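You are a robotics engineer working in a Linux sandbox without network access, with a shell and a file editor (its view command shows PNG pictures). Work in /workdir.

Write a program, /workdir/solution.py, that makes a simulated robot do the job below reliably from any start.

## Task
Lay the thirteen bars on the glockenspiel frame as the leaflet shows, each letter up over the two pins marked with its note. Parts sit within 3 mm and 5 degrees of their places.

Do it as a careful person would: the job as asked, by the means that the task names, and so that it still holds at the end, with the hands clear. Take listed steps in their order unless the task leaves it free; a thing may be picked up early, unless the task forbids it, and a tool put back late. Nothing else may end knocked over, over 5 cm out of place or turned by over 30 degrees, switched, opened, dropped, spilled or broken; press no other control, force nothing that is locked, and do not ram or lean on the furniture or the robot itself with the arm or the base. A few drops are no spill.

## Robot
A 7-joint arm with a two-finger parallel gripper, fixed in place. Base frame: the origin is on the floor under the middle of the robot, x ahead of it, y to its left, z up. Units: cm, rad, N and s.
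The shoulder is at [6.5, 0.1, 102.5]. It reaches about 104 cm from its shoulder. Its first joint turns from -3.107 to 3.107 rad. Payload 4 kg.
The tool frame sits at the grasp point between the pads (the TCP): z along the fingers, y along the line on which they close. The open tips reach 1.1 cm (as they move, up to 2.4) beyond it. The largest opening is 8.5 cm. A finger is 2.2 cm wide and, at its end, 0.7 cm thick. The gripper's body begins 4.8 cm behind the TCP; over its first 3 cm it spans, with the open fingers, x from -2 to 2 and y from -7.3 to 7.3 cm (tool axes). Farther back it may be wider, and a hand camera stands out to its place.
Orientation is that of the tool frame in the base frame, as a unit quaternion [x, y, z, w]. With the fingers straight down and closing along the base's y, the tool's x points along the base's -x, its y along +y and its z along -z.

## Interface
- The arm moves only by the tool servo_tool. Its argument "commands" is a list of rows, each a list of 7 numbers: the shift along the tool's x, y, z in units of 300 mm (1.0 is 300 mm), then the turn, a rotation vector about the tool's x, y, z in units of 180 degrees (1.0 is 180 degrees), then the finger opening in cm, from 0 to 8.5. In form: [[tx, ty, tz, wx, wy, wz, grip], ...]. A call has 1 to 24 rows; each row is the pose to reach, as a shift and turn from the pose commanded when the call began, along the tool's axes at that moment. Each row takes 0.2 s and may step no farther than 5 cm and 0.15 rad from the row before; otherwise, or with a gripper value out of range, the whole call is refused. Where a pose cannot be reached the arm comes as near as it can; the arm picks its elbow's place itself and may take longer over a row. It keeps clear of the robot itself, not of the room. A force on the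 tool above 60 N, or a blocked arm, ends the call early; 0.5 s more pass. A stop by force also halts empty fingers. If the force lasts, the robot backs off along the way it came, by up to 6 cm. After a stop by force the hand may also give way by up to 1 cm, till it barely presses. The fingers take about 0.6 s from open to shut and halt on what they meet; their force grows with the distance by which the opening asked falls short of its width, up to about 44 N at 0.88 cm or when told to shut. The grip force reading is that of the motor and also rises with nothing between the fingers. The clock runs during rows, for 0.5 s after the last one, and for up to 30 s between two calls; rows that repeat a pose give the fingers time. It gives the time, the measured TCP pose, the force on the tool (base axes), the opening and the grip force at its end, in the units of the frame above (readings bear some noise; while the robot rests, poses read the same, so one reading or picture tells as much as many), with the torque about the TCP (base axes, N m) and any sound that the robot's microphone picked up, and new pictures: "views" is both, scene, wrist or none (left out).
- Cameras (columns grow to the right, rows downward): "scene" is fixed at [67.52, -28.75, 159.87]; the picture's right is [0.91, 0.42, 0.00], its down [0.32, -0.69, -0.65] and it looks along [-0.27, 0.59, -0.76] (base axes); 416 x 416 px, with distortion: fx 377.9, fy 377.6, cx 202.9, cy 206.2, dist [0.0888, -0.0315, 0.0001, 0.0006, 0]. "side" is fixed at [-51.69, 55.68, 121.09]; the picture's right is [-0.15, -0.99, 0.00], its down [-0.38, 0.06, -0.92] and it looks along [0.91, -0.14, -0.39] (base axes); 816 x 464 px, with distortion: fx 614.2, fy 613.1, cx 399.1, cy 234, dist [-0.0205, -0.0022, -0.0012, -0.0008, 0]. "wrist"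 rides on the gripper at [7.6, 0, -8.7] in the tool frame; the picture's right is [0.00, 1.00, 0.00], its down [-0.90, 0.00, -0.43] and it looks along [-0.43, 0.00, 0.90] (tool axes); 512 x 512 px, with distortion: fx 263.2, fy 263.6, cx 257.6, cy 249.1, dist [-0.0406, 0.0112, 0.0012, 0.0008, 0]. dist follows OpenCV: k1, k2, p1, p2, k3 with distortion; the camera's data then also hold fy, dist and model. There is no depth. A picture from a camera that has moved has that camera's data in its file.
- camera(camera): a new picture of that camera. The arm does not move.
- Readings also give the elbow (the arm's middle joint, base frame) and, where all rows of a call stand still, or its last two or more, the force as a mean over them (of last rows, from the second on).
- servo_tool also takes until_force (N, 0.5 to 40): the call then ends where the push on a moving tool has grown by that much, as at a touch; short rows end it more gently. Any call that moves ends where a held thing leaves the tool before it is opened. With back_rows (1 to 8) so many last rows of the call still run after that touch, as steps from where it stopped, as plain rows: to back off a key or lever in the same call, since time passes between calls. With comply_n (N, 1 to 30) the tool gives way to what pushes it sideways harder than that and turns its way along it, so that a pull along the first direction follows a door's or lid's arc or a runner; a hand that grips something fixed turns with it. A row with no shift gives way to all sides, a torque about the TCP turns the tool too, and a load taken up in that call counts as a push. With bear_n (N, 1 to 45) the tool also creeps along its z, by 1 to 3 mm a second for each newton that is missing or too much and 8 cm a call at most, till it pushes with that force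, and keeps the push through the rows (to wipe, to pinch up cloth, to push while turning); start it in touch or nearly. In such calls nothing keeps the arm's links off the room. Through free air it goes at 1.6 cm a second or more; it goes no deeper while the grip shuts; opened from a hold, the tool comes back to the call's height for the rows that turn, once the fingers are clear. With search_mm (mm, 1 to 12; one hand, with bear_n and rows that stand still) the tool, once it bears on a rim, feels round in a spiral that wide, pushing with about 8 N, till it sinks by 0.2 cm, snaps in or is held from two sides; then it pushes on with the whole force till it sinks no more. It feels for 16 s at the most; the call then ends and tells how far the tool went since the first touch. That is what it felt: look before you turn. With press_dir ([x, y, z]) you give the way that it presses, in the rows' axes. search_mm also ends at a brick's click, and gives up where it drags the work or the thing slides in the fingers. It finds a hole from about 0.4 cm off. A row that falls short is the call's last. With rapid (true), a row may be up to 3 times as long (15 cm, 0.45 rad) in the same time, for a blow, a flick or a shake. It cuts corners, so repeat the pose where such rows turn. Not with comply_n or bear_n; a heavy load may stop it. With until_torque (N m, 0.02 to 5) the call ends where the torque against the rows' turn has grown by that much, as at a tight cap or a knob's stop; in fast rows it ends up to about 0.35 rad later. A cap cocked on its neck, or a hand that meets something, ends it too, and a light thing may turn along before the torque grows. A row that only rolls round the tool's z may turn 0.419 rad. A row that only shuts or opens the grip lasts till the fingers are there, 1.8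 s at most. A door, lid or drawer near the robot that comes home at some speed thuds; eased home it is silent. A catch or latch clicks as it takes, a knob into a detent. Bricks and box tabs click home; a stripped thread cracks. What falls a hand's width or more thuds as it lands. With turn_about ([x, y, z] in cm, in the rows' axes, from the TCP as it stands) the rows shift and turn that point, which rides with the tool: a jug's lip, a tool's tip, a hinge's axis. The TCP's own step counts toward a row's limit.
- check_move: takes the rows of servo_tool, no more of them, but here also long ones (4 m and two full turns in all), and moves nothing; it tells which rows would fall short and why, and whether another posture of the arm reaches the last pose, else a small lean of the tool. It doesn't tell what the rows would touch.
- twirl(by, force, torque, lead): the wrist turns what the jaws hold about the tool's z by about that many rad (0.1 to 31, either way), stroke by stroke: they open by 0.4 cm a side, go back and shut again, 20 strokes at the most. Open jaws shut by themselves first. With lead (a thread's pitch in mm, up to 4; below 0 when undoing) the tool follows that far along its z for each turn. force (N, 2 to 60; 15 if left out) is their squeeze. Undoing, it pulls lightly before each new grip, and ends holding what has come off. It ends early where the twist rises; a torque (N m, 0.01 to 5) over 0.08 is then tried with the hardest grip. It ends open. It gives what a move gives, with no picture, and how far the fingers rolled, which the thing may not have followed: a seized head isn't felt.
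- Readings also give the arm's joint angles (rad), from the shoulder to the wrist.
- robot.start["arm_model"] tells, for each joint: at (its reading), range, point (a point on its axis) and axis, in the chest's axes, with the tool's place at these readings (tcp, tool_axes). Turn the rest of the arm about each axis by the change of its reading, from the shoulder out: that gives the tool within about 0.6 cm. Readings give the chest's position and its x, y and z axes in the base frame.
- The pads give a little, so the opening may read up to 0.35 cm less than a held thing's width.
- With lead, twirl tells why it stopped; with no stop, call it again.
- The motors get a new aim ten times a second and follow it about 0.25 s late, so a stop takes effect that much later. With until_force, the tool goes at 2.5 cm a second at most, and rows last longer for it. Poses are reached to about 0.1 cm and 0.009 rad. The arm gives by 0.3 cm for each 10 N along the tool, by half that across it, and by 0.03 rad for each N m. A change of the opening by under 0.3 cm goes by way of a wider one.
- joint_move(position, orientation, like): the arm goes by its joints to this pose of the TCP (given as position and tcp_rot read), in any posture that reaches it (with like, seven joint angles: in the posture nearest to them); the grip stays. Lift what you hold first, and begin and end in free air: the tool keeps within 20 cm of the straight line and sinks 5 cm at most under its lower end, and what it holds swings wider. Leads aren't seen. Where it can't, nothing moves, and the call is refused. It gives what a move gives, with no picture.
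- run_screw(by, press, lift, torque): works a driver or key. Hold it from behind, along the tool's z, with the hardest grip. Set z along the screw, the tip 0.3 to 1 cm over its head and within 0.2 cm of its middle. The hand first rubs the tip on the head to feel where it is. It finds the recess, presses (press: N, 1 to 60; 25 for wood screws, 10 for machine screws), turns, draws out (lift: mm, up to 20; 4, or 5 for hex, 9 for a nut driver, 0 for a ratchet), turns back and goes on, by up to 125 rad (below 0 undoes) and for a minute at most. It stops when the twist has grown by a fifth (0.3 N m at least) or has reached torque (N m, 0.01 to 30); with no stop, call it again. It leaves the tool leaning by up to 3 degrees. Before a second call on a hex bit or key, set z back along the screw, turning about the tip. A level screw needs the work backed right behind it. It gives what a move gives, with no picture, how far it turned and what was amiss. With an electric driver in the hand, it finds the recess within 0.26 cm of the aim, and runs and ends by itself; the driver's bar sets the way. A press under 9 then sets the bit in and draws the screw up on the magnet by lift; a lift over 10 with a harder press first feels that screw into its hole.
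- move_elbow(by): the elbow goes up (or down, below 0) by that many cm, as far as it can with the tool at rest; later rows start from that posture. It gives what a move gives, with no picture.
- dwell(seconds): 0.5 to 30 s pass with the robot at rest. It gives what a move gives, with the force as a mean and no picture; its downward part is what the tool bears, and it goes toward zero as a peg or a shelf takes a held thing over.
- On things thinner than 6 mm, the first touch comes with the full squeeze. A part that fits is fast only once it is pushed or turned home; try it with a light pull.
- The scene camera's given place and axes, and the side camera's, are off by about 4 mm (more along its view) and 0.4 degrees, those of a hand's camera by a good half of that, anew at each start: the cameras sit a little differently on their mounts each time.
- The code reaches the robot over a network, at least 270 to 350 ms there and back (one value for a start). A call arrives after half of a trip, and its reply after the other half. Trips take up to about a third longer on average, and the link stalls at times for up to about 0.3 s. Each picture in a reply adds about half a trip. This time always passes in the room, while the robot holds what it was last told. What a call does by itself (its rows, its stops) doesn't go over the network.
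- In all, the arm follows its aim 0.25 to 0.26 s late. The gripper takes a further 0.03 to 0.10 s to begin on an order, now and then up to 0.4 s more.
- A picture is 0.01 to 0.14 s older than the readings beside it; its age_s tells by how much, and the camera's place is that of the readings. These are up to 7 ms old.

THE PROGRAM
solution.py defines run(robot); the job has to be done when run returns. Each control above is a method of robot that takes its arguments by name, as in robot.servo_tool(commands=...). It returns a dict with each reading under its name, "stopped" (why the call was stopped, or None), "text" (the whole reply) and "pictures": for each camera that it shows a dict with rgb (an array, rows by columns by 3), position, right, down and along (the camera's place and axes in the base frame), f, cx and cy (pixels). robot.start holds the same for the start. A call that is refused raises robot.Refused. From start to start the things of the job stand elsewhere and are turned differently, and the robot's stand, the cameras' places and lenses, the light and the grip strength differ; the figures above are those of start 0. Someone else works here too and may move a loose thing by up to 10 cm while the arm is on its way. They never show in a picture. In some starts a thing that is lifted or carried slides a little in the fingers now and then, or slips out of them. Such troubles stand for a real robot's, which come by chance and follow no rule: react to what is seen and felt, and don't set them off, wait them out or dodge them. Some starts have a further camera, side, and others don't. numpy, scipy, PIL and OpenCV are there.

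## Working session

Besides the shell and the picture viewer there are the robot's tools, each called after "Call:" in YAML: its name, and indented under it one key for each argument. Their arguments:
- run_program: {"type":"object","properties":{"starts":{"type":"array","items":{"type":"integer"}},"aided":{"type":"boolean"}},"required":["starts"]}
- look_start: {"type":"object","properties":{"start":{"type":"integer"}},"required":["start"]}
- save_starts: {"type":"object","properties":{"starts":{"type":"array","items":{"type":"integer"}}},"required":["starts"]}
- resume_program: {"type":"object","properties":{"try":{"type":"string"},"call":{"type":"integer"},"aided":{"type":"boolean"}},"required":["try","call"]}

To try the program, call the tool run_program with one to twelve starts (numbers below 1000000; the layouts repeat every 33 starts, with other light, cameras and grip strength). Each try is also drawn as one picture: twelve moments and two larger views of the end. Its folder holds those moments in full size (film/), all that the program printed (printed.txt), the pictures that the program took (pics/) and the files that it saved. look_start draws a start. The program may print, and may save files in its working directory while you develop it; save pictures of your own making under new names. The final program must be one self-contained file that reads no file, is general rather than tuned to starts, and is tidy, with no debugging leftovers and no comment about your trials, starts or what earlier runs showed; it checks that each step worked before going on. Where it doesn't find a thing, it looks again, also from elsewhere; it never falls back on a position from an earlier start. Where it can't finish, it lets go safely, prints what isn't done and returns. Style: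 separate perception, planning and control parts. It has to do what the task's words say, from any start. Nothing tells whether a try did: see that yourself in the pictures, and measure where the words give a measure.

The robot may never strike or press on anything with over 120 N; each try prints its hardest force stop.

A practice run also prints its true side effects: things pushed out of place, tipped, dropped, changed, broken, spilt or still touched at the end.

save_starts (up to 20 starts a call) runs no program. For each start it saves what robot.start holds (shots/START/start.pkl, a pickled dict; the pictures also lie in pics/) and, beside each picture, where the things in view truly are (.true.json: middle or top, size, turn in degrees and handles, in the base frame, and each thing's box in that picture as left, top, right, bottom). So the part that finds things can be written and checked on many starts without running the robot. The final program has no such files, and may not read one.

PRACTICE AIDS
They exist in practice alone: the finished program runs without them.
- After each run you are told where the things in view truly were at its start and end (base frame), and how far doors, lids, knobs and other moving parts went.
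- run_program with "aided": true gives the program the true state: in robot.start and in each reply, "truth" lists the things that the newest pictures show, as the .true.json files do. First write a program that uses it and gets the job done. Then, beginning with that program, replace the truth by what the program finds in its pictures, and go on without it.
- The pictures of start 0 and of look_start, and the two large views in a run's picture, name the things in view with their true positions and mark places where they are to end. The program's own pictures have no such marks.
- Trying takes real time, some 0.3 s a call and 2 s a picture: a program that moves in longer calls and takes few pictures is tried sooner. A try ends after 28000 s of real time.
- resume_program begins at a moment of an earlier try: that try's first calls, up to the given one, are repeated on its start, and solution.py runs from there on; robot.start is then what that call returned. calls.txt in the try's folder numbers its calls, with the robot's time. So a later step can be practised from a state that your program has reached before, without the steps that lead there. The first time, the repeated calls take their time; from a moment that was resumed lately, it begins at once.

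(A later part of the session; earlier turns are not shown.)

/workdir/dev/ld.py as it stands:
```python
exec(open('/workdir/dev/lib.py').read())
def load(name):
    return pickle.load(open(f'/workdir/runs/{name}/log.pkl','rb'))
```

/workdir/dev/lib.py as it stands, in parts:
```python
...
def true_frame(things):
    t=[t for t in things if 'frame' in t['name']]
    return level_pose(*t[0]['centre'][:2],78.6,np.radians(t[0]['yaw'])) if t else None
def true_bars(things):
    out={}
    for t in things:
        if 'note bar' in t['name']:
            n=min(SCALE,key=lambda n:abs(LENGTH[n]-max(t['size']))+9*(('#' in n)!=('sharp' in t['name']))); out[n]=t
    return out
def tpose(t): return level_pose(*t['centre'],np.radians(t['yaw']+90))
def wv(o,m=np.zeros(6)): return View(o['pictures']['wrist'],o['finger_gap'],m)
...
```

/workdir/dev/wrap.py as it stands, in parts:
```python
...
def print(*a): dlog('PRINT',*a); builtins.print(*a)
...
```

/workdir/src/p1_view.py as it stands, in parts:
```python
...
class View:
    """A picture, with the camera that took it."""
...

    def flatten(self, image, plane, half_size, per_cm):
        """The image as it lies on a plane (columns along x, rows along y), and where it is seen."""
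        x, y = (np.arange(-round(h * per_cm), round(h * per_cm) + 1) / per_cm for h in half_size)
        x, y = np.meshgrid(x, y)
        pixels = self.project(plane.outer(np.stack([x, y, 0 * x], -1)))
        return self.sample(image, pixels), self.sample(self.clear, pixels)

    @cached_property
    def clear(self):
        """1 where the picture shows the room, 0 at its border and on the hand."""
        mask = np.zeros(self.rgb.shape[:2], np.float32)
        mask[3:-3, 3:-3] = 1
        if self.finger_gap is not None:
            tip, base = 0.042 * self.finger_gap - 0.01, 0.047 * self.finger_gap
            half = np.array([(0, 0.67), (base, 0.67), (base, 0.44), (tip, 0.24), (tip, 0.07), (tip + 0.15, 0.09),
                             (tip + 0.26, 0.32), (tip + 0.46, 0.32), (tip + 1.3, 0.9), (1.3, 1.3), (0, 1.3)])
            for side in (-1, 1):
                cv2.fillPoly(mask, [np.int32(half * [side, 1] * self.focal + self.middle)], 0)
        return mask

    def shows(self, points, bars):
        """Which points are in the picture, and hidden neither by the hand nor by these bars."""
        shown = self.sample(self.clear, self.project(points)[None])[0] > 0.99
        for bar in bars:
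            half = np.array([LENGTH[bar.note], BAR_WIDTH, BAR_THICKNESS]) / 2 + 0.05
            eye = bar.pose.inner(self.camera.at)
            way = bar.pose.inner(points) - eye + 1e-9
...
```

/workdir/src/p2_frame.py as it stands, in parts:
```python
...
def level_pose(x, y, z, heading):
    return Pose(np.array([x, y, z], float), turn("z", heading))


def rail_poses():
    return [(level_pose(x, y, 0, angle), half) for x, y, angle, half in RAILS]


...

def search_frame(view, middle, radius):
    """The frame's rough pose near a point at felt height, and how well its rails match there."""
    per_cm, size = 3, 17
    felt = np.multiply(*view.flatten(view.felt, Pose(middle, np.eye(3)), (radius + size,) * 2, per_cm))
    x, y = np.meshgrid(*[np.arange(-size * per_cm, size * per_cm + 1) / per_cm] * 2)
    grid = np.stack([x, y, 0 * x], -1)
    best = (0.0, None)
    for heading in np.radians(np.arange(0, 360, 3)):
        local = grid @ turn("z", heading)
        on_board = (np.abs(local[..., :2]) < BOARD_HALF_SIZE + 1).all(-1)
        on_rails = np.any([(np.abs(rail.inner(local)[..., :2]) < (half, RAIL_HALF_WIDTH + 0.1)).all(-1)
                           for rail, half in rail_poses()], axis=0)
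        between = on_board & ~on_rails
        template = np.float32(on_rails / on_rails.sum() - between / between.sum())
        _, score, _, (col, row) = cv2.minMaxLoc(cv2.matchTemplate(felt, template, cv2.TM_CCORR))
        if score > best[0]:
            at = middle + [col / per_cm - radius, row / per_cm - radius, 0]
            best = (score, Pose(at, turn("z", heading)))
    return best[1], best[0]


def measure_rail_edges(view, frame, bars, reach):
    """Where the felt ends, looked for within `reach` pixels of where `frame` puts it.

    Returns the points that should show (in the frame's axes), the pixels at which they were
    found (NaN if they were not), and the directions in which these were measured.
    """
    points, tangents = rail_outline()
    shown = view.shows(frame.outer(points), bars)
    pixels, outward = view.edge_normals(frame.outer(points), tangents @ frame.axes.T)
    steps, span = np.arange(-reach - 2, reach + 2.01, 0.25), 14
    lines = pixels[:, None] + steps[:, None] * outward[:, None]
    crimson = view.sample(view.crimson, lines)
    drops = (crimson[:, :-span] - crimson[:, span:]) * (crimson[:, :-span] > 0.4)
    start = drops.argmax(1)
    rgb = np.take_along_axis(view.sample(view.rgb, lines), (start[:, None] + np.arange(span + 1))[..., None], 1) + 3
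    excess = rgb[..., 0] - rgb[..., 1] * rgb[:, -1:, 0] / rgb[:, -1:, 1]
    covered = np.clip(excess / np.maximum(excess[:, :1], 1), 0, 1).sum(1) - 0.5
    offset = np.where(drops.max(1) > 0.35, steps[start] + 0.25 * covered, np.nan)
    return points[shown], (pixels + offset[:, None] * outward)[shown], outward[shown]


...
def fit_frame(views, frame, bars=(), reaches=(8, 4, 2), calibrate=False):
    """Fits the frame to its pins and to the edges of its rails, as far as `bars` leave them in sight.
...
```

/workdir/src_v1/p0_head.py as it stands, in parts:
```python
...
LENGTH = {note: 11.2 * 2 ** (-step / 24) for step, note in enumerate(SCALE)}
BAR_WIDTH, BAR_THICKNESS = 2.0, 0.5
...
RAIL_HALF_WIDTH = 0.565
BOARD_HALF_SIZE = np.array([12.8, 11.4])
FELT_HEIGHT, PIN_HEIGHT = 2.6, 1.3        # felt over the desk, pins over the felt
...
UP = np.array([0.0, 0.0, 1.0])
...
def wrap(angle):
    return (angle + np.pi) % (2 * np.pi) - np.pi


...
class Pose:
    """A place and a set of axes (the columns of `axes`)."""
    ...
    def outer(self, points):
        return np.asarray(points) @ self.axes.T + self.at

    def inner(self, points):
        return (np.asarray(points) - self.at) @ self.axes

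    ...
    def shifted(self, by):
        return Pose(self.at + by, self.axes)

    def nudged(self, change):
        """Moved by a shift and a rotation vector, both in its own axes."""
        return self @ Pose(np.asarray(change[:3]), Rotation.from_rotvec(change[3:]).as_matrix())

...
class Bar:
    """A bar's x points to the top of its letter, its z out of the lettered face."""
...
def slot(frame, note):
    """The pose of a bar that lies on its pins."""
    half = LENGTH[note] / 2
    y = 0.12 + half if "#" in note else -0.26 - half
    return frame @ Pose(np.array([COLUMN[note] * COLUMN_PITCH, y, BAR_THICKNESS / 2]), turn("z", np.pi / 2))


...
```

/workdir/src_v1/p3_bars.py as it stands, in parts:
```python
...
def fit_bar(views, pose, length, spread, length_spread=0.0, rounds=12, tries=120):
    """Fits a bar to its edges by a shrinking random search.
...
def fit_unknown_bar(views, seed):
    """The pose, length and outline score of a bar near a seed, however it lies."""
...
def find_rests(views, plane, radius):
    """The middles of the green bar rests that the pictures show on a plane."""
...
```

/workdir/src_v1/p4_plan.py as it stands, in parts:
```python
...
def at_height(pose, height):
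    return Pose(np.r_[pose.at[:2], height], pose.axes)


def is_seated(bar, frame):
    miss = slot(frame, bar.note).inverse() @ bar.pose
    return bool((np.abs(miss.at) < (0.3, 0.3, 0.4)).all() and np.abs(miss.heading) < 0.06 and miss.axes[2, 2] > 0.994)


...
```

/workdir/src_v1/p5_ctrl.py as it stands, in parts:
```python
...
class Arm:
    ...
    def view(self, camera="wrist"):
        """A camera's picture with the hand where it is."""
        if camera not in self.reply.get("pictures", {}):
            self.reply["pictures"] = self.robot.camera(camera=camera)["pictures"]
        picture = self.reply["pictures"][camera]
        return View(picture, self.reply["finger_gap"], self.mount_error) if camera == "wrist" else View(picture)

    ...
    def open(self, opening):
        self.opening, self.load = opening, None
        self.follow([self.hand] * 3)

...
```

```bash
cd /workdir; python - <<'E'
p='src/p1_view.py'; s=open(p).read()
a=s.index('    @cached_property\n    def redness'); b=s.index('    @cached_property\n    def greyness')
s=s[:a]+'''    @cached_property
    def felt(self):
        """How much each pixel looks like the frame's felt, from 0 to 1."""
        return np.clip((self.crimson - 0.25) / 0.3, 0, 1)

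    @cached_property
    def greenness(self):
        """How much each pixel looks like the mat of a bar rest, from 0 to 1."""
        red, green, blue = cv2.split(self.rgb + 4)
        return np.clip((0.89 - red / green) / 0.13, 0, 1) * np.clip((1 - blue / green) / 0.08, 0, 1)

'''+s[b:]
open(p,'w').write(s)
p='src/p2_frame.py'; s=open(p).read()
a=s.index('def search_frame'); b=s.index('def measure_rail_edges')
s=s[:a]+'''def search_frame(view, middle, radius, laid=()):
    """The frame's rough pose near a point at felt height, and how well its rails match there.

    `laid` are the notes of the bars that lie on it.
    """
    per_cm, size = 3, 17
    felt = np.multiply(*view.flatten(view.felt, Pose(middle, np.eye(3)), (radius + size,) * 2, per_cm))
    x, y = np.meshgrid(*[np.arange(-size * per_cm, size * per_cm + 1) / per_cm] * 2)
    grid = np.stack([x, y, 0 * x], -1)
    best = (None, 0.0)
    for heading in np.radians(np.arange(0, 360, 3)):
        frame = level_pose(0, 0, 0, heading)
        board = covers(frame, BOARD_HALF_SIZE + 1, grid)
        bare = np.any([covers(frame @ rail, (half, RAIL_HALF_WIDTH + 0.1), grid) for rail, half in rail_poses()], 0)
        for note in laid:
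            bare &= ~covers(slot(frame, note), (LENGTH[note] / 2, BAR_WIDTH / 2), grid)
        template = np.float32(bare / bare.sum() - (board & ~bare) / (board & ~bare).sum())
        _, score, _, (col, row) = cv2.minMaxLoc(cv2.matchTemplate(felt, template, cv2.TM_CCORR))
        if score > best[1]:
            best = (frame.shifted(middle + [col / per_cm - radius, row / per_cm - radius, 0]), score)
    return best


'''+s[b:]
s=s.replace('''def rail_poses():''','''def covers(pose, half_size, points):
    """Which points lie over or under a rectangle in the x and y of a pose."""
    return (np.abs(pose.inner(points)[..., :2]) < half_size).all(-1)


def rail_poses():''')
open(p,'w').write(s)
E
cat > dev/t13.py <<'E'
exec(open('/workdir/dev/ld.py').read())
for n in range(23):
    S=pickle.load(open(f'/workdir/shots/{n}/start.pkl','rb'))
    tr=json.load(open(glob.glob(f'/workdir/shots/{n}/pics/*scene.true.json')[0])); tr=tr if isinstance(tr,list) else tr.get('things',tr)
    tf=true_frame(tr); out=[]; views=[]
    for c,p in S['pictures'].items():
        v=View(p,S['finger_gap']) if c=='wrist' else View(p); views.append(v)
        f,sc=search_frame(v,np.array([6.5,0,78.6]),90)
        out.append('%s %.2f e%.1f h%.0f'%(c,sc,np.linalg.norm(f.at-tf.at),np.degrees(wrap(f.heading-tf.heading))) if f else c+' none')
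    print(n,' | '.join(out),[tf.inner(r)[:2].round() for r in find_rests(views,tf.shifted(-1.9*UP),55)])
E
python dev/t13.py
```

```text
Traceback (most recent call last):
  File "/workdir/dev/t13.py", line 9, in <module>
    out.append('%s %.2f e%.1f h%.0f'%(c,sc,np.linalg.norm(f.at-tf.at),np.degrees(wrap(f.heading-tf.heading))) if f else c+' none')
                                                               ^^^^^
AttributeError: 'NoneType' object has no attribute 'at'
```

```bash
cd /workdir; cat > dev/t14.py <<'E'
exec(open('/workdir/dev/ld.py').read())
rng=np.random.default_rng(0)
for name in sys.argv[1:]:
    R=load(name); mount=R[20]['mount']; bad=[]; ref=[]
    for i,o in enumerate(R):
        if o.get('pictures') and any(k in o['tag'] for k in('place/look','check_seats','refind')) and 'bare' not in o['tag']:
            tf=true_frame(o['truth']); 
            if tf is None: continue
            tf=at_height(tf,o['frame'][0][2]); bars=[Bar(n,tpose(t)) for n,t in true_bars(o['truth']).items()]
            v=wv(o,mount); seated=[b for b in bars if is_seated(b,tf)]
            for k in range(2):
                d=[[rng.normal(0,2),rng.normal(0,.3),0,0,0,rng.normal(0,.01)],[*rng.normal(0,1,2),0,0,0,rng.normal(0,.05)]][k]
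                g=tf.nudged(d); bb=[Bar(b.note,slot(g,b.note)) if b in seated else b for b in bars]
                f,_,ag=fit_frame([v],g,bb)
                if np.linalg.norm(f.at-tf.at)>.35: bad.append((ag,*tf.inner(f.at)[:2]))
            if ('review' in o['tag'] or 'refind' in o['tag']) and len(ref)<8 and rng.random()<.6:
                f,sc=search_frame(v,tf.at+[*rng.normal(0,4,2),0],15,[b.note for b in seated])
                g,_,ag=fit_frame([v],f,[Bar(b.note,slot(f,b.note)) for b in seated],(10,6,3,2))
                ref.append((len(seated),sc,*tf.inner(f.at)[:2],*tf.inner(g.at)[:2],ag))
    print(name,len(bad),np.array(sorted(bad)[::-1][:4])); print(np.array(ref))
E
python dev/t14.py 012_start5 012_start6 012_start7 012_start10
```

```text
012_start5 38 [[ 0.31   1.327  0.077]
 [ 0.308 -2.926 -0.02 ]
 [ 0.303  2.678  0.317]
 [ 0.263 -4.671 -0.159]]
[[13.     0.693  0.025 -0.088 -0.022 -0.019  0.894]
 [12.     0.645 -0.06   0.171  0.001  0.049  0.797]
 [12.     0.598 -0.005 -0.098 -0.011  0.075  0.783]
 [12.     0.665 -0.338  0.068 -0.054  0.095  0.869]
 [12.     0.643 -0.023  0.183 -0.055  0.08   0.805]
 [12.     0.638  0.189  0.054 -0.012  0.082  0.775]
 [12.     0.651 -0.249  0.185 -0.029  0.058  0.906]
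 [13.     0.645  0.225  0.08   0.039  0.061  0.874]]
012_start6 120 [[ 0.6    0.372 -0.016]
 [ 0.373  3.042 -0.149]
 [ 0.364 -2.921 -0.094]
 [ 0.331  1.114 -0.019]]
[[12.     0.636 -0.24   0.035 -0.028  0.028  0.721]
 [12.     0.65  -0.128  0.174 -0.002  0.034  0.74 ]
 [12.     0.63  -0.273  0.063 -0.047  0.049  0.711]
 [12.     0.678  0.01   0.038 -0.014  0.049  0.771]
 [12.     0.618 -0.271  0.04  -0.028  0.057  0.711]
 [12.     0.638 -0.11  -0.139 -0.003  0.018  0.746]
 [12.     0.653 -0.164  0.062  0.008  0.05   0.764]
 [12.     0.638 -0.039  0.212 -0.037  0.03   0.754]]
012_start7 54 [[ 0.606  0.365  0.015]
 [ 0.554  0.405 -0.073]
 [ 0.547  0.561 -0.061]
 [ 0.451  0.583  0.047]]
[[ 6.     0.749  0.11   0.097  0.003  0.025  0.911]
 [ 7.     0.674  0.11   0.094  0.028  0.088  0.832]
 [ 7.     0.655 -0.106 -0.001  0.018  0.088  0.84 ]
 [ 7.     0.682 -0.002  0.193  0.024  0.115  0.807]
 [ 7.     0.653  0.074 -0.039  0.024  0.076  0.822]
 [ 7.     0.645  0.191  0.148  0.009  0.094  0.832]
 [13.     0.6    0.162  0.093  0.008  0.043  0.623]]
012_start10 36 [[ 0.309  2.825  0.402]
 [ 0.305  2.906  0.216]
 [ 0.302  3.03   0.199]
 [ 0.286 -2.845 -0.093]]
[[12.     0.655 -0.016  0.29   0.015  0.12   0.811]
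 [13.     0.655  0.062  0.112  0.027  0.103  0.756]]
```

```bash
cd /workdir; ls shots/0/pics; head -c 600 shots/0/pics/*scene.true.json; sed -i "s/tr=tr if isinstance(tr,list) else tr.get('things',tr)/tr=tr if isinstance(tr,list) else tr.get('things',tr); tr=tr+sum([json.load(open(g)) if isinstance(json.load(open(g)),list) else json.load(open(g))['things'] for g in glob.glob(f'\/workdir\/shots\/{n}\/pics\/*.true.json')],[])/" dev/t13.py; python dev/t13.py
```

```text
000_scene.json
000_scene.png
000_scene.true.json
000_side.json
000_side.png
000_side.true.json
000_wrist.json
000_wrist.png
000_wrist.true.json
{"time_s": 0.0, "things": [{"name": "natural note bar", "centre": [13.7, 63.8, 77.9], "size": [2.0, 11.2, 0.5], "yaw": -57.0, "tilt": 0, "foot_top_z": [77.7, 78.2], "box": [159, 122, 192, 129]}, {"name": "sharp note bar", "centre": [18.6, 57.4, 77.9], "size": [2.0, 10.9, 0.5], "yaw": -55.0, "tilt": 0, "foot_top_z": [77.7, 78.2], "box": [163, 135, 196, 144]}, {"name": "natural note bar", "centre": [73.1, 5.1, 77.9], "size": [2.0, 10.6, 0.5], "yaw": -43.0, "tilt": 0, "foot_top_z": [77.7, 78.2], "box": [273, 341, 322, 372]}, {"name": "sharp note bar", "centre": [59.1, 17.6, 77.9], "size": [2.0, 1Traceback (most recent call last):
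  File "/workdir/dev/t13.py", line 9, in <module>
    out.append('%s %.2f e%.1f h%.0f'%(c,sc,np.linalg.norm(f.at-tf.at),np.degrees(wrap(f.heading-tf.heading))) if f else c+' none')
                                                               ^^^^^
AttributeError: 'NoneType' object has no attribute 'at'
```

```bash
cd /workdir; grep -o '"name": "[^"]*"' shots/0/pics/*.true.json | sort | uniq -c; cat dev/t1.py | head -20
```

```text
      1 shots/0/pics/000_scene.true.json:"name": "bar rest"
      1 shots/0/pics/000_scene.true.json:"name": "computer mouse"
      1 shots/0/pics/000_scene.true.json:"name": "metronome switch"
      8 shots/0/pics/000_scene.true.json:"name": "natural note bar"
      5 shots/0/pics/000_scene.true.json:"name": "sharp note bar"
      1 shots/0/pics/000_side.true.json:"name": "bar rest"
      1 shots/0/pics/000_side.true.json:"name": "computer mouse"
      1 shots/0/pics/000_side.true.json:"name": "metronome switch"
      8 shots/0/pics/000_side.true.json:"name": "natural note bar"
      5 shots/0/pics/000_side.true.json:"name": "sharp note bar"
      1 shots/0/pics/000_wrist.true.json:"name": "bar rest"
      1 shots/0/pics/000_wrist.true.json:"name": "computer mouse"
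      1 shots/0/pics/000_wrist.true.json:"name": "metronome switch"
      8 shots/0/pics/000_wrist.true.json:"name": "natural note bar"
      5 shots/0/pics/000_wrist.true.json:"name": "sharp note bar"
import sys; sys.path.insert(0,'/workdir/dev')
from geo import *
ims=[]
for s in range(12):
    d=pickle.load(open(f'shots/{s}/start.pkl','rb'))
    p=d['pictures']['scene']['rgb']; ims.append(cv2.resize(p,(400,400)))
    print(s,d['position'],d['tcp_rot'],{k:v['rgb'].shape for k,v in d['pictures'].items()})
save('a.png',mosaic(ims,4))
print(d.keys()); print({k:v for k,v in d['pictures']['wrist'].items() if k!='rgb'}); print(d['arm_model'])
L=pickle.load(open('runs/008_start9/log.pkl','rb'))
print([o['tag'] for o in L if o.get('pictures')])
I=[o for o in L if o.get('pictures')]
save('b.png',mosaic([I[i]['pictures']['wrist']['rgb'] for i in (0,1,2,3,6,7,8,21,22,23,42,-1)],4,0.8))
```

```bash
cd /workdir; cat > dev/t13.py <<'E'
exec(open('/workdir/dev/ld.py').read())
for n in range(23):
    S=pickle.load(open(f'/workdir/shots/{n}/start.pkl','rb')); out=[]; views=[]; fs=[]
    for c,p in S['pictures'].items():
        v=View(p,S['finger_gap']) if c=='wrist' else View(p); views.append(v)
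        fs.append((c,*search_frame(v,np.array([6.5,0,78.6]),90)))
    tf=max(fs,key=lambda f:f[2])[1]
    for c,f,sc in fs: out.append('%s %.2f e%.1f h%.0f'%(c,sc,np.linalg.norm(f.at-tf.at),np.degrees(f.heading)) if f else c+' none')
    print(n,tf.at[:2].round(),' | '.join(out),*[tf.inner(r)[:2].round() for r in find_rests(views,tf.shifted(-1.9*UP),55)])
E
python dev/t13.py
```

```text
0 [49. 43.] scene 0.73 e1.4 h-45 | wrist 0.27 e0.5 h-45 | side 0.80 e0.0 h-45 [33. -9.] [-35. -11.] [36.  7.]
1 [52. 46.] scene 0.78 e0.0 h-45 | wrist 0.24 e0.3 h-45 | side 0.87 e0.0 h-45 [ 31. -12.] [-35. -11.] [10. 49.] [34.  6.]
2 [53. 46.] scene 0.81 e1.3 h-45 | wrist 0.80 e0.0 h-45 | side 0.83 e0.0 h-45 [33. -8.] [-33. -10.] [ 6. 49.]
3 [46. 51.] scene 0.75 e4.9 h-45 | wrist 0.58 e3.9 h-45 | side 0.78 e0.0 h-45 [36. -8.] [-26. -11.] [39.  6.]
4 [46. 46.] scene 0.80 e0.0 h-45 | wrist 0.76 e0.0 h-45 | side 0.68 e0.7 h-45 [33. -9.] [-32.  -8.] [35.  5.]
5 [42. 42.] scene 0.76 e1.1 h-45 | wrist 0.79 e0.0 h-45 | side 0.75 e0.7 h-45 [35. -9.] [-31. -12.] [33.  9.] [ 3. 49.]
6 [50. 49.] scene 0.82 e1.2 h-45 | wrist 0.73 e0.3 h-45 | side 0.88 e0.0 h-45 [ 31. -11.] [-32. -10.] [ 7. 50.]
7 [59. 46.] scene 0.82 e0.0 h-45 | wrist 0.53 e0.7 h-45 | side 0.73 e1.4 h-45 [32. -9.] [-32. -12.] [ 4. 49.] [32.  9.]
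8 [50. 36.] scene 0.75 e0.7 h-45 | wrist 0.39 e0.7 h-45 | side 0.88 e0.0 h-45 [ 34. -14.] [-34. -15.] [14. 47.]
9 [56. 49.] scene 0.84 e0.3 h-45 | wrist 0.85 e0.0 h-45 | side 0.82 e0.9 h-45 [34. -9.] [-31. -13.] [36.  7.]
10 [50. 49.] scene 0.77 e2.1 h-45 | wrist 0.68 e0.7 h-45 | side 0.85 e0.0 h-45 [37. -7.] [-32. -11.] [33.  6.]
11 [53. 53.] scene 0.87 e1.2 h-45 | wrist 0.67 e0.3 h-45 | side 0.87 e0.0 h-45 [ 32. -14.] [-28. -12.] [ 9. 49.]
12 [46. 38.] scene 0.83 e0.0 h-45 | wrist 0.31 e0.7 h-45 | side 0.79 e0.7 h-45 [ 31. -12.] [-36.  -9.] [36.  8.]
13 [42. 50.] scene 0.81 e0.9 h-45 | wrist 0.76 e0.7 h-45 | side 0.83 e0.0 h-45 [-30. -11.] [ 33. -11.] [36.  6.]
14 [43. 50.] scene 0.87 e0.0 h-45 | wrist 0.80 e0.5 h-45 | side 0.77 e0.3 h-45 [ 37. -13.] [-31. -13.]
15 [56. 50.] scene 0.75 e1.9 h-45 | wrist 0.41 e0.5 h-45 | side 0.84 e0.0 h-45 [ 31. -13.] [-29.  -9.] [35.  6.]
16 [49. 50.] scene 0.81 e0.7 h-45 | wrist 0.81 e0.0 h-45 | side 0.78 e0.5 h-45 [ 35. -13.] [-36. -13.] [35.  7.]
17 [42. 43.] scene 0.84 e0.7 h-45 | wrist 0.80 e0.5 h-45 | side 0.85 e0.0 h-45 [ 36. -10.] [-30. -12.] [14. 48.]
18 [50. 43.] scene 0.73 e2.1 h-45 | wrist 0.76 e0.5 h-45 | side 0.83 e0.0 h-45 [-29. -12.] [ 37. -11.] [32.  8.] [12. 47.]
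19 [48. 50.] scene 0.81 e2.8 h-45 | wrist 0.63 e0.7 h-45 | side 0.82 e0.0 h-45 [32. -8.] [-30. -12.]
20 [36. 50.] scene 0.83 e0.7 h-45 | wrist 0.65 e1.1 h-45 | side 0.85 e0.0 h-45 [-32. -13.] [36. -7.] [34.  9.] [12. 48.]
21 [46. 53.] scene 0.83 e0.7 h-45 | wrist 0.25 e0.7 h-45 | side 0.85 e0.0 h-45 [32. -7.] [-31. -13.] [12. 49.]
22 [46. 53.] scene 0.77 e0.7 h-45 | wrist 0.59 e0.3 h-45 | side 0.85 e0.0 h-45 [ 34. -11.] [-33. -12.] [35.  8.]
```

```bash
cd /workdir; grep -A3 -E "pick .*->" runs/012_start6/log.txt | grep -E "follow_bar|pick" | head -40; grep -E "follow_bar" runs/012_start7/log.txt | head -50
```

```text
#17 pick C# -> P[ 0.12  0.02 -0.78] [   0.2   -4.7 -180. ] t=76
#18 follow_bar C# -> C# [47.37 59.57 81.44] h45 up1.00 o0.58 l0.89 | err [ 0.07 -0.03  0.04] 0 tilt 2 t=80
#50 pick C# -> P[ 0.05 -0.03 -0.87] [  -0.2   -5.7 -180. ] t=145
#51 follow_bar C# -> C# [47.53 59.43 80.99] h45 up1.00 o0.62 l0.87 | err [-0.07 -0.07 -0.11] 0 tilt 7 t=149
#61 pick D# -> P[ 0.09 -0.04 -0.92] [ -0.   -4.3 180. ] t=168
#62 follow_bar D# -> D# [49.19 57.23 81.14] h46 up1.00 o0.59 l0.89 | err [-0.01 -0.07  0.14] 1 tilt 2 t=172
#73 pick F# -> P[ 0.1  -0.03 -0.92] [ -0.   -3.1 179.9] t=192
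#74 follow_bar F# -> F# [53.16 52.98 81.48] h45 up1.00 o0.61 l0.80 | err [ 0.06 -0.02  0.08] 0 tilt 2 t=195
#84 pick G# -> P[ 0.02  0.01 -0.92] [   0.    -1.5 -179.9] t=215
#85 follow_bar G# -> G# [54.84 50.8  81.34] h45 up1.00 o0.54 l0.89 | err [0.04 0.   0.04] 0 tilt 2 t=220
#95 pick A# -> P[-0.06  0.05 -0.47] [  -0.1   -0.8 -179.8] t=241
#96 follow_bar A# -> A# [56.94 48.87 81.57] h46 up1.00 o0.51 l0.80 | err [ 0.04 -0.03 -0.03] 1 tilt 8 t=245
#110 pick C -> P[-0.04  0.05 -0.91] [  0.4  -1.1 179.9] t=272
#111 follow_bar C -> C [38.   52.56 81.17] h45 up1.00 o0.61 l0.82 | err [ 0.   -0.04 -0.03] -0 tilt 10 t=274
#121 pick D -> P[ 0.11  0.02 -0.96] [  -0.1    0.3 -179.8] t=296
#122 follow_bar D -> D [40.53 50.8  81.64] h45 up1.00 o0.68 l0.88 | err [ 0.03 -0.    0.04] 0 tilt 4 t=300
#132 pick E -> P[ 0.11 -0.04 -0.75] [  -0.1   -7.6 -179.6] t=320
#133 follow_bar E -> E [42.83 48.84 81.29] h45 up1.00 o0.62 l0.73 | err [-0.07 -0.06 -0.01] -0 tilt 6 t=324
#143 pick F -> P[ 0.03 -0.02 -0.92] [  -0.2   -0.9 -179.8] t=343
#144 follow_bar F -> F [44.96 47.01 81.34] h45 up1.00 o0.66 l0.86 | err [0.06 0.01 0.14] -0 tilt 4 t=347
#154 pick G -> P[-0.   -0.01 -1.01] [   0.3    0.1 -180. ] t=366
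#155 follow_bar G -> G [46.95 45.05 81.27] h44 up1.00 o0.64 l0.83 | err [0.05 0.05 0.07] -1 tilt 4 t=369
#166 pick A -> P[-0.03 -0.11 -0.88] [  -0.2   -0.3 -179.8] t=389
#167 follow_bar A -> A [49.44 43.17 81.58] h45 up1.00 o0.64 l0.88 | err [0.04 0.07 0.08] -0 tilt 5 t=391
#177 pick B -> P[ 0.03  0.01 -0.96] [   0.5   -0.3 -179.8] t=410
#178 follow_bar B -> B [51.61 41.6  81.39] h45 up1.00 o0.64 l0.90 | err [ 0.01 -0.    0.09] -0 tilt 4 t=413
#194 pick C' -> P[-0.01  0.06 -0.88] [  0.1  -0.4 179.9] t=441
#195 follow_bar C' -> C' [53.43 39.43 81.46] h45 up1.00 o0.61 l0.84 | err [0.03 0.03 0.16] -0 tilt 10 t=444
#216 pick C' -> P[-0.01 -0.01 -0.98] [   0.4   -0.4 -179.9] t=516
#217 follow_bar C' -> C' [53.61 39.41 81.32] h45 up1.00 o0.61 l0.87 | err [0.01 0.01 0.12] -0 tilt 3 t=520
#238 pick C' -> P[ 0.13  0.   -1.02] [  0.1  -0.6 179.8] t=593
#239 follow_bar C' -> C' [53.59 39.54 81.34] h45 up1.00 o0.60 l0.86 | err [0.09 0.04 0.14] 0 tilt 2 t=597
#260 pick C' -> P[ 0.01 -0.   -1.06] [  -0.2   -0.8 -179.7] t=670
#261 follow_bar C' -> C' [53.77 39.55 81.34] h45 up1.00 o0.61 l0.83 | err [0.17 0.15 0.34] -0 tilt 2 t=673
#282 pick C' -> P[-0.01  0.   -1.06] [   0.1    0.5 -180. ] t=746
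#283 follow_bar C' -> C' [53.76 39.35 81.07] h45 up1.00 o0.63 l0.87 | err [0.16 0.05 0.27] -0 tilt 0 t=750
#304 pick C' -> P[ 0.01 -0.01 -0.98] [ -0.1  -0.9 179.7] t=821
#305 follow_bar C' -> C' [53.9  39.71 81.71] h45 up1.00 o0.61 l0.83 | err [0.2  0.11 0.31] -0 tilt 1 t=824
#328 pick C' -> P[ 0.05 -0.01 -0.92] [ -0.4  -0.2 180. ] t=900
#329 follow_bar C' -> C' [53.72 39.63 81.2 ] h44 up1.00 o0.59 l0.84 | err [0.02 0.03 0.2 ] 0 tilt 3 t=904
#13 follow_bar C# -> C# [30.61 60.37 77.97] h59 up0.99 o0.53 l0.91 | err [-0.09 -0.03  0.07] -1 tilt 0 t=72
#18 follow_bar C# -> C# [58.11 56.31 81.24] h44 up1.00 o0.61 l0.84 | err [ 0.01  0.01 -0.06] -1 tilt 6 t=83
#22 follow_bar C# -> C# [58.07 55.72 81.22] h45 up1.00 o0.65 l0.77 | err [-0.03  0.02 -0.18] -0 tilt 6 t=89
#26 follow_bar C# -> C# [58.07 55.81 81.39] h44 up1.00 o0.64 l0.80 | err [-0.03  0.01 -0.21] -1 tilt 5 t=95
#30 follow_bar C# -> C# [58.23 55.87 81.45] h45 up1.00 o0.63 l0.76 | err [ 0.03  0.07 -0.05] -0 tilt 5 t=102
#34 follow_bar C# -> C# [58.14 55.69 81.25] h45 up1.00 o0.63 l0.82 | err [-0.06 -0.01 -0.15] -0 tilt 5 t=108
#45 follow_bar C# -> C# [30.54 60.55 78.07] h59 up0.99 o0.53 l0.91 | err [-0.06  0.15  0.17] -0 tilt 0 t=141
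#50 follow_bar C# -> C# [58.01 55.87 80.84] h45 up1.00 o0.63 l0.83 | err [-0.09 -0.03 -0.16] -0 tilt 9 t=153
#56 follow_bar C# -> C# [58.08 55.87 81.32] h45 up1.00 o0.64 l0.80 | err [-0.12 -0.03 -0.18] -0 tilt 9 t=161
#61 follow_bar C# -> C# [58.05 56.03 78.58] h45 up1.00 o0.55 l0.94 | err [-0.05  0.03 -0.22] -0 tilt 0 t=170
#62 follow_bar D# -> D# [67.92 18.93 78.06] h57 up1.00 o0.51 l0.89 | err [-0.08 -0.07  0.16] -0 tilt 0 t=174
#67 follow_bar D# -> D# [59.87 53.78 81.25] h44 up1.00 o0.58 l0.74 | err [-0.03  0.08 -0.05] -0 tilt 0 t=186
#73 follow_bar D# -> D# [59.76 53.77 78.79] h44 up1.00 o0.59 l0.90 | err [-0.04 -0.03 -0.01] 0 tilt 0 t=195
#74 follow_bar F# -> F# [37.47 56.12 77.94] h61 up1.00 o0.57 l0.83 | err [-0.13 -0.08  0.04] -0 tilt 0 t=199
#79 follow_bar F# -> F# [63.56 49.38 81.37] h44 up1.00 o0.61 l0.74 | err [-0.04  0.08 -0.03] -1 tilt 1 t=210
#84 follow_bar F# -> F# [63.58 49.39 78.85] h44 up1.00 o0.61 l0.82 | err [-0.02 -0.01  0.05] -1 tilt 0 t=218
#85 follow_bar G# -> G# [79.87 11.46 78.02] h53 up1.00 o0.51 l0.91 | err [-0.03  0.06  0.12] 0 tilt 0 t=223
#90 follow_bar G# -> G# [65.41 47.11 81.21] h44 up1.00 o0.60 l0.83 | err [-0.09  0.01 -0.09] -1 tilt 2 t=235
#96 follow_bar G# -> G# [65.5  47.23 78.83] h44 up1.00 o0.61 l0.89 | err [-0.   -0.07  0.03] -1 tilt 0 t=244
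#97 follow_bar A# -> A# [20.15 66.35 77.97] h61 up1.00 o0.52 l0.87 | err [-0.05 -0.05  0.07] -0 tilt 0 t=250
#102 follow_bar A# -> A# [67.19 44.75 81.22] h44 up1.00 o0.62 l0.84 | err [-0.11 -0.05 -0.08] -0 tilt 2 t=262
#107 follow_bar A# -> A# [67.36 44.76 81.26] h44 up1.00 o0.63 l0.83 | err [-0.14 -0.04 -0.14] -1 tilt 2 t=269
#111 follow_bar A# -> A# [67.32 44.89 81.25] h45 up1.00 o0.62 l0.84 | err [-0.18 -0.01 -0.15] -0 tilt 2 t=275
#116 follow_bar A# -> A# [67.28 44.85 81.37] h45 up1.00 o0.63 l0.83 | err [-0.12 -0.05 -0.13] -0 tilt 2 t=283
#120 follow_bar A# -> A# [67.3  44.89 81.34] h45 up1.00 o0.60 l0.83 | err [-0.1  -0.01 -0.16] -0 tilt 2 t=289
#125 follow_bar A# -> A# [67.29 45.07 78.88] h45 up1.00 o0.60 l0.89 | err [-0.01 -0.03  0.08] -1 tilt 0 t=298
#126 follow_bar C -> C [23.49 64.13 78.  ] h58 up0.99 o0.77 l0.88 | err [-0.11  0.03  0.1 ] -0 tilt 0 t=303
#131 follow_bar C -> C [48.78 49.31 81.23] h44 up1.00 o0.67 l0.84 | err [-0.02  0.01  0.03] -1 tilt 7 t=314
#137 follow_bar C -> C [48.81 49.21 78.92] h45 up1.00 o0.70 l0.85 | err [0.01 0.01 0.12] -0 tilt 0 t=324
#138 follow_bar D -> D [83.76  8.72 77.98] h56 up1.00 o0.79 l0.88 | err [-0.04  0.02  0.08] -0 tilt 0 t=329
#143 follow_bar D -> D [51.21 47.42 81.45] h45 up1.00 o0.66 l0.83 | err [0.01 0.02 0.05] -0 tilt 5 t=342
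#147 follow_bar D -> D [51.42 46.99 81.41] h44 up1.00 o0.65 l0.79 | err [ 0.02 -0.01  0.11] 0 tilt 4 t=348
#152 follow_bar D -> D [51.3  46.88 81.34] h45 up1.00 o0.66 l0.81 | err [-0.   -0.02  0.14] -0 tilt 4 t=356
#157 follow_bar D -> D [51.31 46.97 81.3 ] h45 up1.00 o0.67 l0.80 | err [ 0.01 -0.03  0.1 ] -0 tilt 4 t=363
#161 follow_bar D -> D [51.45 46.87 81.34] h45 up1.00 o0.67 l0.79 | err [-0.05 -0.03  0.14] -0 tilt 4 t=369
#173 follow_bar D -> D [83.63  8.86 77.98] h56 up1.00 o0.79 l0.93 | err [-0.07 -0.04  0.08] -0 tilt 0 t=411
#178 follow_bar D -> D [51.29 46.74 81.51] h45 up1.00 o0.62 l0.80 | err [-0.01  0.04  0.01] -0 tilt 1 t=424
#184 follow_bar D -> D [51.24 47.   81.31] h45 up1.00 o0.62 l0.79 | err [-0.06  0.    0.11] -0 tilt 1 t=433
#189 follow_bar D -> D [51.3  46.95 81.29] h45 up1.00 o0.62 l0.76 | err [-0.1  -0.05  0.09] -0 tilt 1 t=440
#194 follow_bar D -> D [51.   47.2  78.94] h44 up1.00 o0.76 l0.93 | err [-0.   -0.    0.14] -1 tilt 0 t=448
#195 follow_bar E -> E [16.64 68.38 78.02] h58 up0.98 o0.77 l0.85 | err [-0.06 -0.02  0.12] -0 tilt 0 t=453
#200 follow_bar E -> E [53.32 45.63 81.28] h44 up1.00 o0.62 l0.81 | err [-0.08  0.03  0.08] 0 tilt 10 t=465
#202 follow_bar E -> E [53.38 45.48 81.21] h44 up1.00 o0.63 l0.81 | err [-0.12 -0.02  0.11] 0 tilt 11 t=470
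#204 follow_bar E -> E [53.42 45.51 81.24] h45 up1.00 o0.63 l0.81 | err [-0.08  0.01  0.04] 0 tilt 10 t=476
#206 follow_bar E -> E [53.28 45.5  81.24] h44 up1.00 o0.63 l0.81 | err [-0.12  0.    0.04] -1 tilt 10 t=482
#208 follow_bar E -> E [53.38 45.66 81.34] h44 up1.00 o0.62 l0.79 | err [-0.02  0.06  0.14] -1 tilt 10 t=487
#217 follow_bar E -> E [16.7  68.29 77.98] h57 up1.00 o0.77 l0.83 | err [-0.1  -0.01  0.08] -0 tilt 0 t=529
#222 follow_bar E -> E [53.28 45.31 81.28] h44 up1.00 o0.67 l0.86 | err [-0.02  0.01  0.08] 0 tilt 1 t=541
#224 follow_bar E -> E [53.28 45.56 81.47] h45 up1.00 o0.68 l0.87 | err [-0.02  0.06  0.17] -0 tilt 1 t=546
#229 follow_bar E -> E [53.23 45.4  81.28] h44 up1.00 o0.68 l0.84 | err [-0.07 -0.    0.18] 0 tilt 2 t=554
```

```bash
cd /workdir; cat > dev/t15.py <<'E'
exec(open('/workdir/dev/ld.py').read())
out=[]
for name in sys.argv[1:]:
    R=load(name); mount=R[20]['mount']; desk=R[20]['frame'][0][2]-FELT_HEIGHT; fr=Pose(*R[10]['frame'])
    idx=[i for i,o in enumerate(R) if o.get('pictures') and 'inspect' in o['tag']][:6]
    for g in (idx[:3],idx[3:]):
        views=[wv(R[i],mount) for i in g]; tb=true_bars(R[g[0]]['truth'])
        for n,t in tb.items():
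            p=tpose(t)
            if not all(v.shows(p.outer([[-4,0,0],[4,0,0]]),[]).all() for v in views[:1]): continue
            pose,L,sc=fit_unknown_bar(views,p.shifted(.25*UP))
            lev=level_pose(*pose.at[:2],desk+1.95,pose.heading)
            p2,L2,s2=fit_bar(views,lev,L,(0.3,0.2,0,0,0,0.02),0.3,rounds=9)
            e=np.degrees(Rotation.from_matrix(pose.axes).as_euler('ZYX'))
            print(name[4:],n,'free',(pose.at-p.at).round(2),e[1:].round(),'L%.2f s%.2f'%(L-LENGTH[n],sc),' snap',(p2.at-p.at).round(2),'L%.2f s%.2f'%(L2-LENGTH[n],s2),'d %.3f'%(s2-sc))
E
python dev/t15.py 012_start6 012_start7 & python dev/t15.py 012_start5 012_start10 > /tmp/o2; wait; cat /tmp/o2
```

```text
start6 D free [ 0.05 -0.15 -0.09] [-0. -5.] L0.11 s0.75  snap [ 0.02 -0.12 -0.03] L0.09 s0.75 d -0.002
start6 D# free [-0.03 -0.01  0.06] [1. 1.] L-0.08 s0.51  snap [-0.06 -0.   -0.03] L-0.03 s0.51 d -0.002
start6 F free [-0.06 -0.02  0.09] [1. 4.] L0.02 s0.76  snap [-0.08 -0.03 -0.03] L0.08 s0.76 d -0.002
start6 G# free [ 0.01 -0.03 -0.02] [1. 2.] L-0.04 s0.54  snap [ 0.01 -0.04 -0.03] L-0.04 s0.54 d -0.001
start6 A free [-0.06  0.03  0.01] [0. 4.] L0.06 s0.72  snap [-0.08  0.04 -0.03] L0.08 s0.72 d -0.002
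start6 B free [-0.04  0.01  0.06] [-0. -3.] L0.05 s0.76  snap [-0.04  0.01 -0.03] L0.08 s0.76 d -0.002
start6 C free [-0.02  0.03  0.09] [ 1. 10.] L0.02 s0.75  snap [-0.03  0.03 -0.03] L0.07 s0.75 d -0.006
start6 C# free [-0.03 -0.04  0.04] [-0.  3.] L-0.01 s0.62  snap [-0.02 -0.05 -0.03] L0.02 s0.62 d -0.002
start6 E free [-0.03 -0.    0.04] [-0.  6.] L0.04 s0.67  snap [-0.04  0.02 -0.03] L0.07 s0.66 d -0.007
start6 F# free [-0.04 -0.1   0.21] [ 2. -2.] L-0.11 s0.61  snap [-0.01 -0.19 -0.03] L-0.02 s0.61 d -0.001
start6 G free [ 0.04 -0.02  0.06] [0. 4.] L0.04 s0.77  snap [ 0.05 -0.02 -0.03] L0.08 s0.77 d -0.002
start6 A# free [ 0.02  0.06 -0.21] [1. 4.] L0.09 s0.46  snap [-0.01  0.01 -0.03] L0.01 s0.45 d -0.005
start6 C' free [ 0.06 -0.03  0.09] [ 0. -9.] L0.04 s0.79  snap [ 0.07 -0.05 -0.03] L0.08 s0.78 d -0.007
start7 D free [-0.05 -0.06  0.13] [ 0. -4.] L0.02 s0.76  snap [-0.01 -0.1  -0.  ] L0.07 s0.76 d -0.003
start7 D# free [ 0.   -0.01  0.15] [1. 1.] L-0.09 s0.50  snap [-0.04  0.01 -0.  ] L-0.02 s0.50 d -0.003
start7 F free [-0.   -0.01  0.16] [1. 5.] L-0.00 s0.78  snap [-0.01 -0.02 -0.  ] L0.06 s0.77 d -0.003
start7 G# free [ 0.   -0.02  0.13] [-0.  2.] L-0.15 s0.55  snap [ 0.04 -0.05 -0.  ] L-0.09 s0.55 d -0.003
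start7 A free [0.01 0.11 0.04] [1. 8.] L0.05 s0.73  snap [ 0.01  0.1  -0.  ] L0.06 s0.73 d -0.008
start7 B free [-0.05 -0.02  0.19] [ 0. -3.] L-0.00 s0.78  snap [-0.04 -0.03 -0.  ] L0.06 s0.78 d -0.003
start7 C free [-0.06  0.11  0.01] [ 0. 11.] L0.06 s0.75  snap [-0.04  0.09 -0.  ] L0.06 s0.74 d -0.007
start7 C# free [0.   0.01 0.03] [-1.  5.] L-0.04 s0.58  snap [ 0.03  0.01 -0.  ] L-0.01 s0.57 d -0.003
start7 E free [-0.01  0.1   0.05] [-0. 13.] L0.04 s0.69  snap [ 0.   0.1 -0. ] L0.06 s0.67 d -0.016
start7 F# free [-0.05 -0.11  0.12] [-1.  2.] L-0.10 s0.62  snap [ 0.01 -0.12 -0.  ] L-0.04 s0.62 d -0.002
start7 G free [-0.01  0.04  0.02] [0. 7.] L0.06 s0.76  snap [ 0.01  0.03 -0.  ] L0.06 s0.76 d -0.001
start7 A# free [-0.11  0.24 -0.39] [2. 6.] L0.22 s0.46  snap [-0.01  0.09 -0.  ] L0.03 s0.46 d -0.006
start7 C' free [ 0.01 -0.09  0.03] [ 1. -7.] L0.06 s0.77  snap [-0.01 -0.09 -0.  ] L0.05 s0.76 d -0.004
start5 D free [-0.05 -0.    0.09] [-0.  0.] L-0.06 s0.76  snap [-0.01 -0.03 -0.02] L-0.01 s0.76 d -0.001
start5 D# free [-0.03 -0.07  0.31] [-0.  0.] L-0.17 s0.54  snap [-0.13 -0.04 -0.02] L-0.07 s0.53 d -0.008
start5 F free [-0.03  0.01  0.18] [1. 4.] L-0.08 s0.77  snap [-0.05  0.   -0.02] L0.00 s0.77 d -0.005
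start5 G# free [ 0.   -0.02  0.14] [2. 3.] L-0.12 s0.58  snap [ 0.04 -0.05 -0.02] L-0.07 s0.57 d -0.006
start5 A free [-0.03  0.01  0.1 ] [0. 8.] L-0.04 s0.76  snap [-0.07  0.02 -0.02] L0.00 s0.75 d -0.010
start5 B free [-0.06  0.04  0.15] [-1. -2.] L-0.07 s0.76  snap [-0.06  0.03 -0.02] L-0.02 s0.75 d -0.004
start5 C free [-0.02  0.06  0.04] [1. 8.] L-0.03 s0.80  snap [-0.02  0.04 -0.02] L-0.01 s0.80 d -0.004
start5 C# free [-0.03 -0.03  0.15] [-1.  2.] L-0.17 s0.64  snap [-0.   -0.05 -0.02] L-0.05 s0.63 d -0.003
start5 E free [-0.05 -0.02  0.06] [ 0. 11.] L-0.03 s0.74  snap [-0.05 -0.02 -0.02] L0.00 s0.72 d -0.022
start5 F# free [-0.08 -0.1  -0.02] [-1.  0.] L-0.07 s0.64  snap [-0.08 -0.1  -0.02] L-0.08 s0.63 d -0.000
start5 G free [ 0.   -0.05  0.06] [1. 2.] L-0.03 s0.81  snap [ 0.   -0.06 -0.02] L-0.01 s0.81 d -0.001
start5 A# free [-0.04 -0.04  0.19] [0. 6.] L-0.09 s0.51  snap [-0.05  0.01 -0.02] L0.01 s0.49 d -0.015
start5 C' free [-0.06 -0.01  0.08] [-1. -8.] L-0.06 s0.81  snap [-0.04 -0.02 -0.02] L-0.02 s0.80 d -0.004
start10 D free [ 0.11 -0.14 -0.02] [ 1. -4.] L0.03 s0.78  snap [ 0.1  -0.14  0.02] L0.03 s0.78 d -0.001
start10 D# free [0.02 0.04 0.16] [ 1. -1.] L-0.10 s0.58  snap [-0.03  0.07  0.02] L-0.03 s0.57 d -0.001
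start10 F free [ 0.08 -0.01  0.13] [1. 5.] L-0.01 s0.80  snap [ 0.07 -0.02  0.02] L0.04 s0.80 d -0.003
start10 G# free [ 0.07 -0.07  0.12] [1. 4.] L-0.11 s0.56  snap [ 0.08 -0.1   0.02] L-0.08 s0.56 d -0.004
start10 A free [0.03 0.11 0.  ] [1. 2.] L0.05 s0.76  snap [0.03 0.1  0.02] L0.06 s0.76 d -0.000
start10 B free [ 0.02 -0.06  0.14] [ 0. -3.] L-0.01 s0.80  snap [ 0.01 -0.06  0.02] L0.04 s0.80 d -0.002
start10 C free [0.06 0.02 0.06] [ 1. 12.] L-0.00 s0.78  snap [ 0.05 -0.01  0.02] L0.02 s0.78 d -0.006
start10 C# free [ 0.05 -0.05  0.02] [-0.  5.] L-0.02 s0.63  snap [ 0.06 -0.06  0.02] L-0.01 s0.63 d -0.003
start10 E free [0.04 0.04 0.03] [-0.  5.] L0.04 s0.69  snap [0.04 0.04 0.02] L0.04 s0.68 d -0.007
start10 F# free [ 0.02 -0.09  0.08] [0. 2.] L-0.05 s0.66  snap [ 0.04 -0.14  0.02] L-0.02 s0.66 d -0.000
start10 G free [0.03 0.01 0.03] [-0.  5.] L0.02 s0.79  snap [ 0.03 -0.    0.02] L0.02 s0.79 d -0.001
start10 A# free [0.07 0.11 0.02] [1. 1.] L0.02 s0.48  snap [0.07 0.1  0.02] L0.02 s0.48 d 0.000
start10 C' free [ 0.04 -0.07  0.05] [ 1. -9.] L0.01 s0.79  snap [ 0.03 -0.06  0.02] L0.01 s0.79 d -0.004
```

```bash
cd /workdir; grep -n -E "^#(22[5-9]|23[0-9]|28[6-9]|29[0-3]) |#(22[5-9]|23[0-9]|28[6-9]|29[0-3]) " runs/012_start5/log.txt | cut -c1-220; python - <<'E'
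exec(open('/workdir/dev/ld.py').read())
R=load('012_start5')
for i in list(range(225,231))+list(range(287,293)):
    o=R[i]; print(i,o['tag'],np.array(o['position']),o['finger_gap'],o['gripper_force'],o['force'],o['stopped'],o['kw']['commands'][-1][-1])
E
```

```text
261:#225 follow_bar C# -> C# [40.   52.66 79.03] h45 up0.99 o0.60 l0.88 | err [-0.   -0.04  0.23] -0 tilt 0 t=654
262:   #227 lay/pick/feel STOP stopped in row 7: the force on the tool changed by as much a [40.08 52.42 81.15] [-0.8, 0.2, 1.3] 2.42
263:#227 feel -> 0.74 t=658
264:#228 pick FAILED the fingers did not close on a bar
266:#233 find_bars -> 
280:#233 plan_grasp C# -> G(P[38.9  52.12 77.82] [  45.3    0.  -173.8] op2.5 sp1.00 True) t=668
281:#234 follow_bar C# -> C# [39.84 52.92 78.83] h45 up0.99 o0.60 l0.88 | err [-0.06  0.02  0.03] -0 tilt 0 t=685
282:   #236 lay/pick/feel STOP stopped in row 7: the force on the tool changed by as much a [39.1  51.91 81.11] [0.7, 0.2, 0.3] 2.54
283:#236 feel -> 0.90 t=689
284:#238 pick C# -> P[ 1.26  0.02 -0.11] [  0.2   0.8 180. ] t=692
285:#239 follow_bar C# -> C# [40.33 52.24 81.27] h45 up1.00 o0.64 l0.86 | err [-0.07 -0.06  0.07] -0 tilt 6 t=694
286:#239 fit_frame -> P[42.09 42.75 78.53] [-45.3   0.    0. ] [] 1.03 t=694
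364:#286 fit_frame -> P[42.15 42.74 78.53] [-45.   0.   0.] [] 1.26 t=816
365:#286 follow_bar F# -> F# [45.51 46.16 78.82] h45 up1.00 o0.61 l0.82 | err [-0.09 -0.04  0.02] -0 tilt 0 t=816
366:#286 follow_bar G# -> G# [47.29 43.84 78.91] h45 up1.00 o0.59 l0.89 | err [-0.01 -0.06  0.11] 0 tilt 0 t=816
367:#286 follow_bar A -> A [41.91 36.5  78.83] h45 up1.00 o0.78 l0.89 | err [ 0.01 -0.    0.03] -0 tilt 0 t=816
368:#286 follow_bar A# -> A# [49.38 41.78 78.57] h45 up1.00 o0.66 l0.89 | err [ 0.08 -0.02 -0.23] -0 tilt 0 t=816
369:#286 follow_bar B -> B [44.16 34.62 78.73] h45 up1.00 o0.76 l0.94 | err [-0.04 -0.08 -0.07] -0 tilt 0 t=816
370:#286 follow_bar C' -> C' [46.27 32.57 78.71] h45 up1.00 o0.73 l0.91 | err [-0.03 -0.03 -0.09] 0 tilt 0 t=816
371:#286 plan_grasp G -> G(P[39.79 38.27 77.88] [ 46.7   0.  173.3] op2.5 sp1.00 True) t=816
372:#287 follow_bar G -> G [39.71 38.36 78.87] h45 up0.99 o0.74 l0.88 | err [ 0.01 -0.04  0.07] 0 tilt 0 t=819
373:   #289 lay/pick/feel STOP stopped in row 7: the force on the tool changed by as much a [39.56 38.35 81.26] [0.1, -0.3, 0.3] 2.49
374:#289 feel -> 1.01 t=823
375:#290 pick FAILED the fingers did not close on a bar
225 pick/look_closely/look_from [40.13 52.55 85.57] 3.14 0.0 [-0.6, 1.2, 0.0] None 3.2
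226 _run_code/lay/pick [40.06 52.54 82.62] 2.42 0.0 [-0.2, 0.4, 1.5] None 2.5
227 lay/pick/feel [40.08 52.42 81.15] 2.42 0.0 [-0.8, 0.2, 1.3] stopped in row 7: the force on the tool changed by as much as was asked; the commanded pose now lies on the row's line, as far along as the tool got 2.5
228 lay/pick/shut_on [40.25 52.47 81.53] 0.96 0.7 [1.5, -0.7, 4.8] None 1.0
229 lay/back_off/open [40.25 52.48 81.55] 1.32 0.1 [0.5, 0.3, 0.4] None 1.3599999999999999
230 lay/back_off/rise [40.08 52.45 84.42] 1.32 0.1 [-0.3, 0.3, 0.3] None 1.3599999999999999
287 pick/look_closely/look_from [39.49 38.52 85.32] 3.17 0.0 [-0.2, -0.9, 0.6] None 3.2
288 _run_code/lay/pick [39.61 38.46 82.47] 2.49 0.0 [-0.3, 0.0, -0.6] None 2.5
289 lay/pick/feel [39.56 38.35 81.26] 2.49 0.1 [0.1, -0.3, 0.3] stopped in row 7: the force on the tool changed by as much as was asked; the commanded pose now lies on the row's line, as far along as the tool got 2.5
290 lay/pick/shut_on [39.35 38.62 81.44] 1.18 4.5 [-3.1, 1.8, 2.9] None 1.0
291 lay/back_off/open [39.37 38.62 81.39] 1.63 0.1 [0.6, 0.2, 0.2] None 1.58
292 lay/back_off/rise [39.66 38.36 84.69] 1.63 0.1 [-0.2, -1.1, -0.9] None 1.58
```

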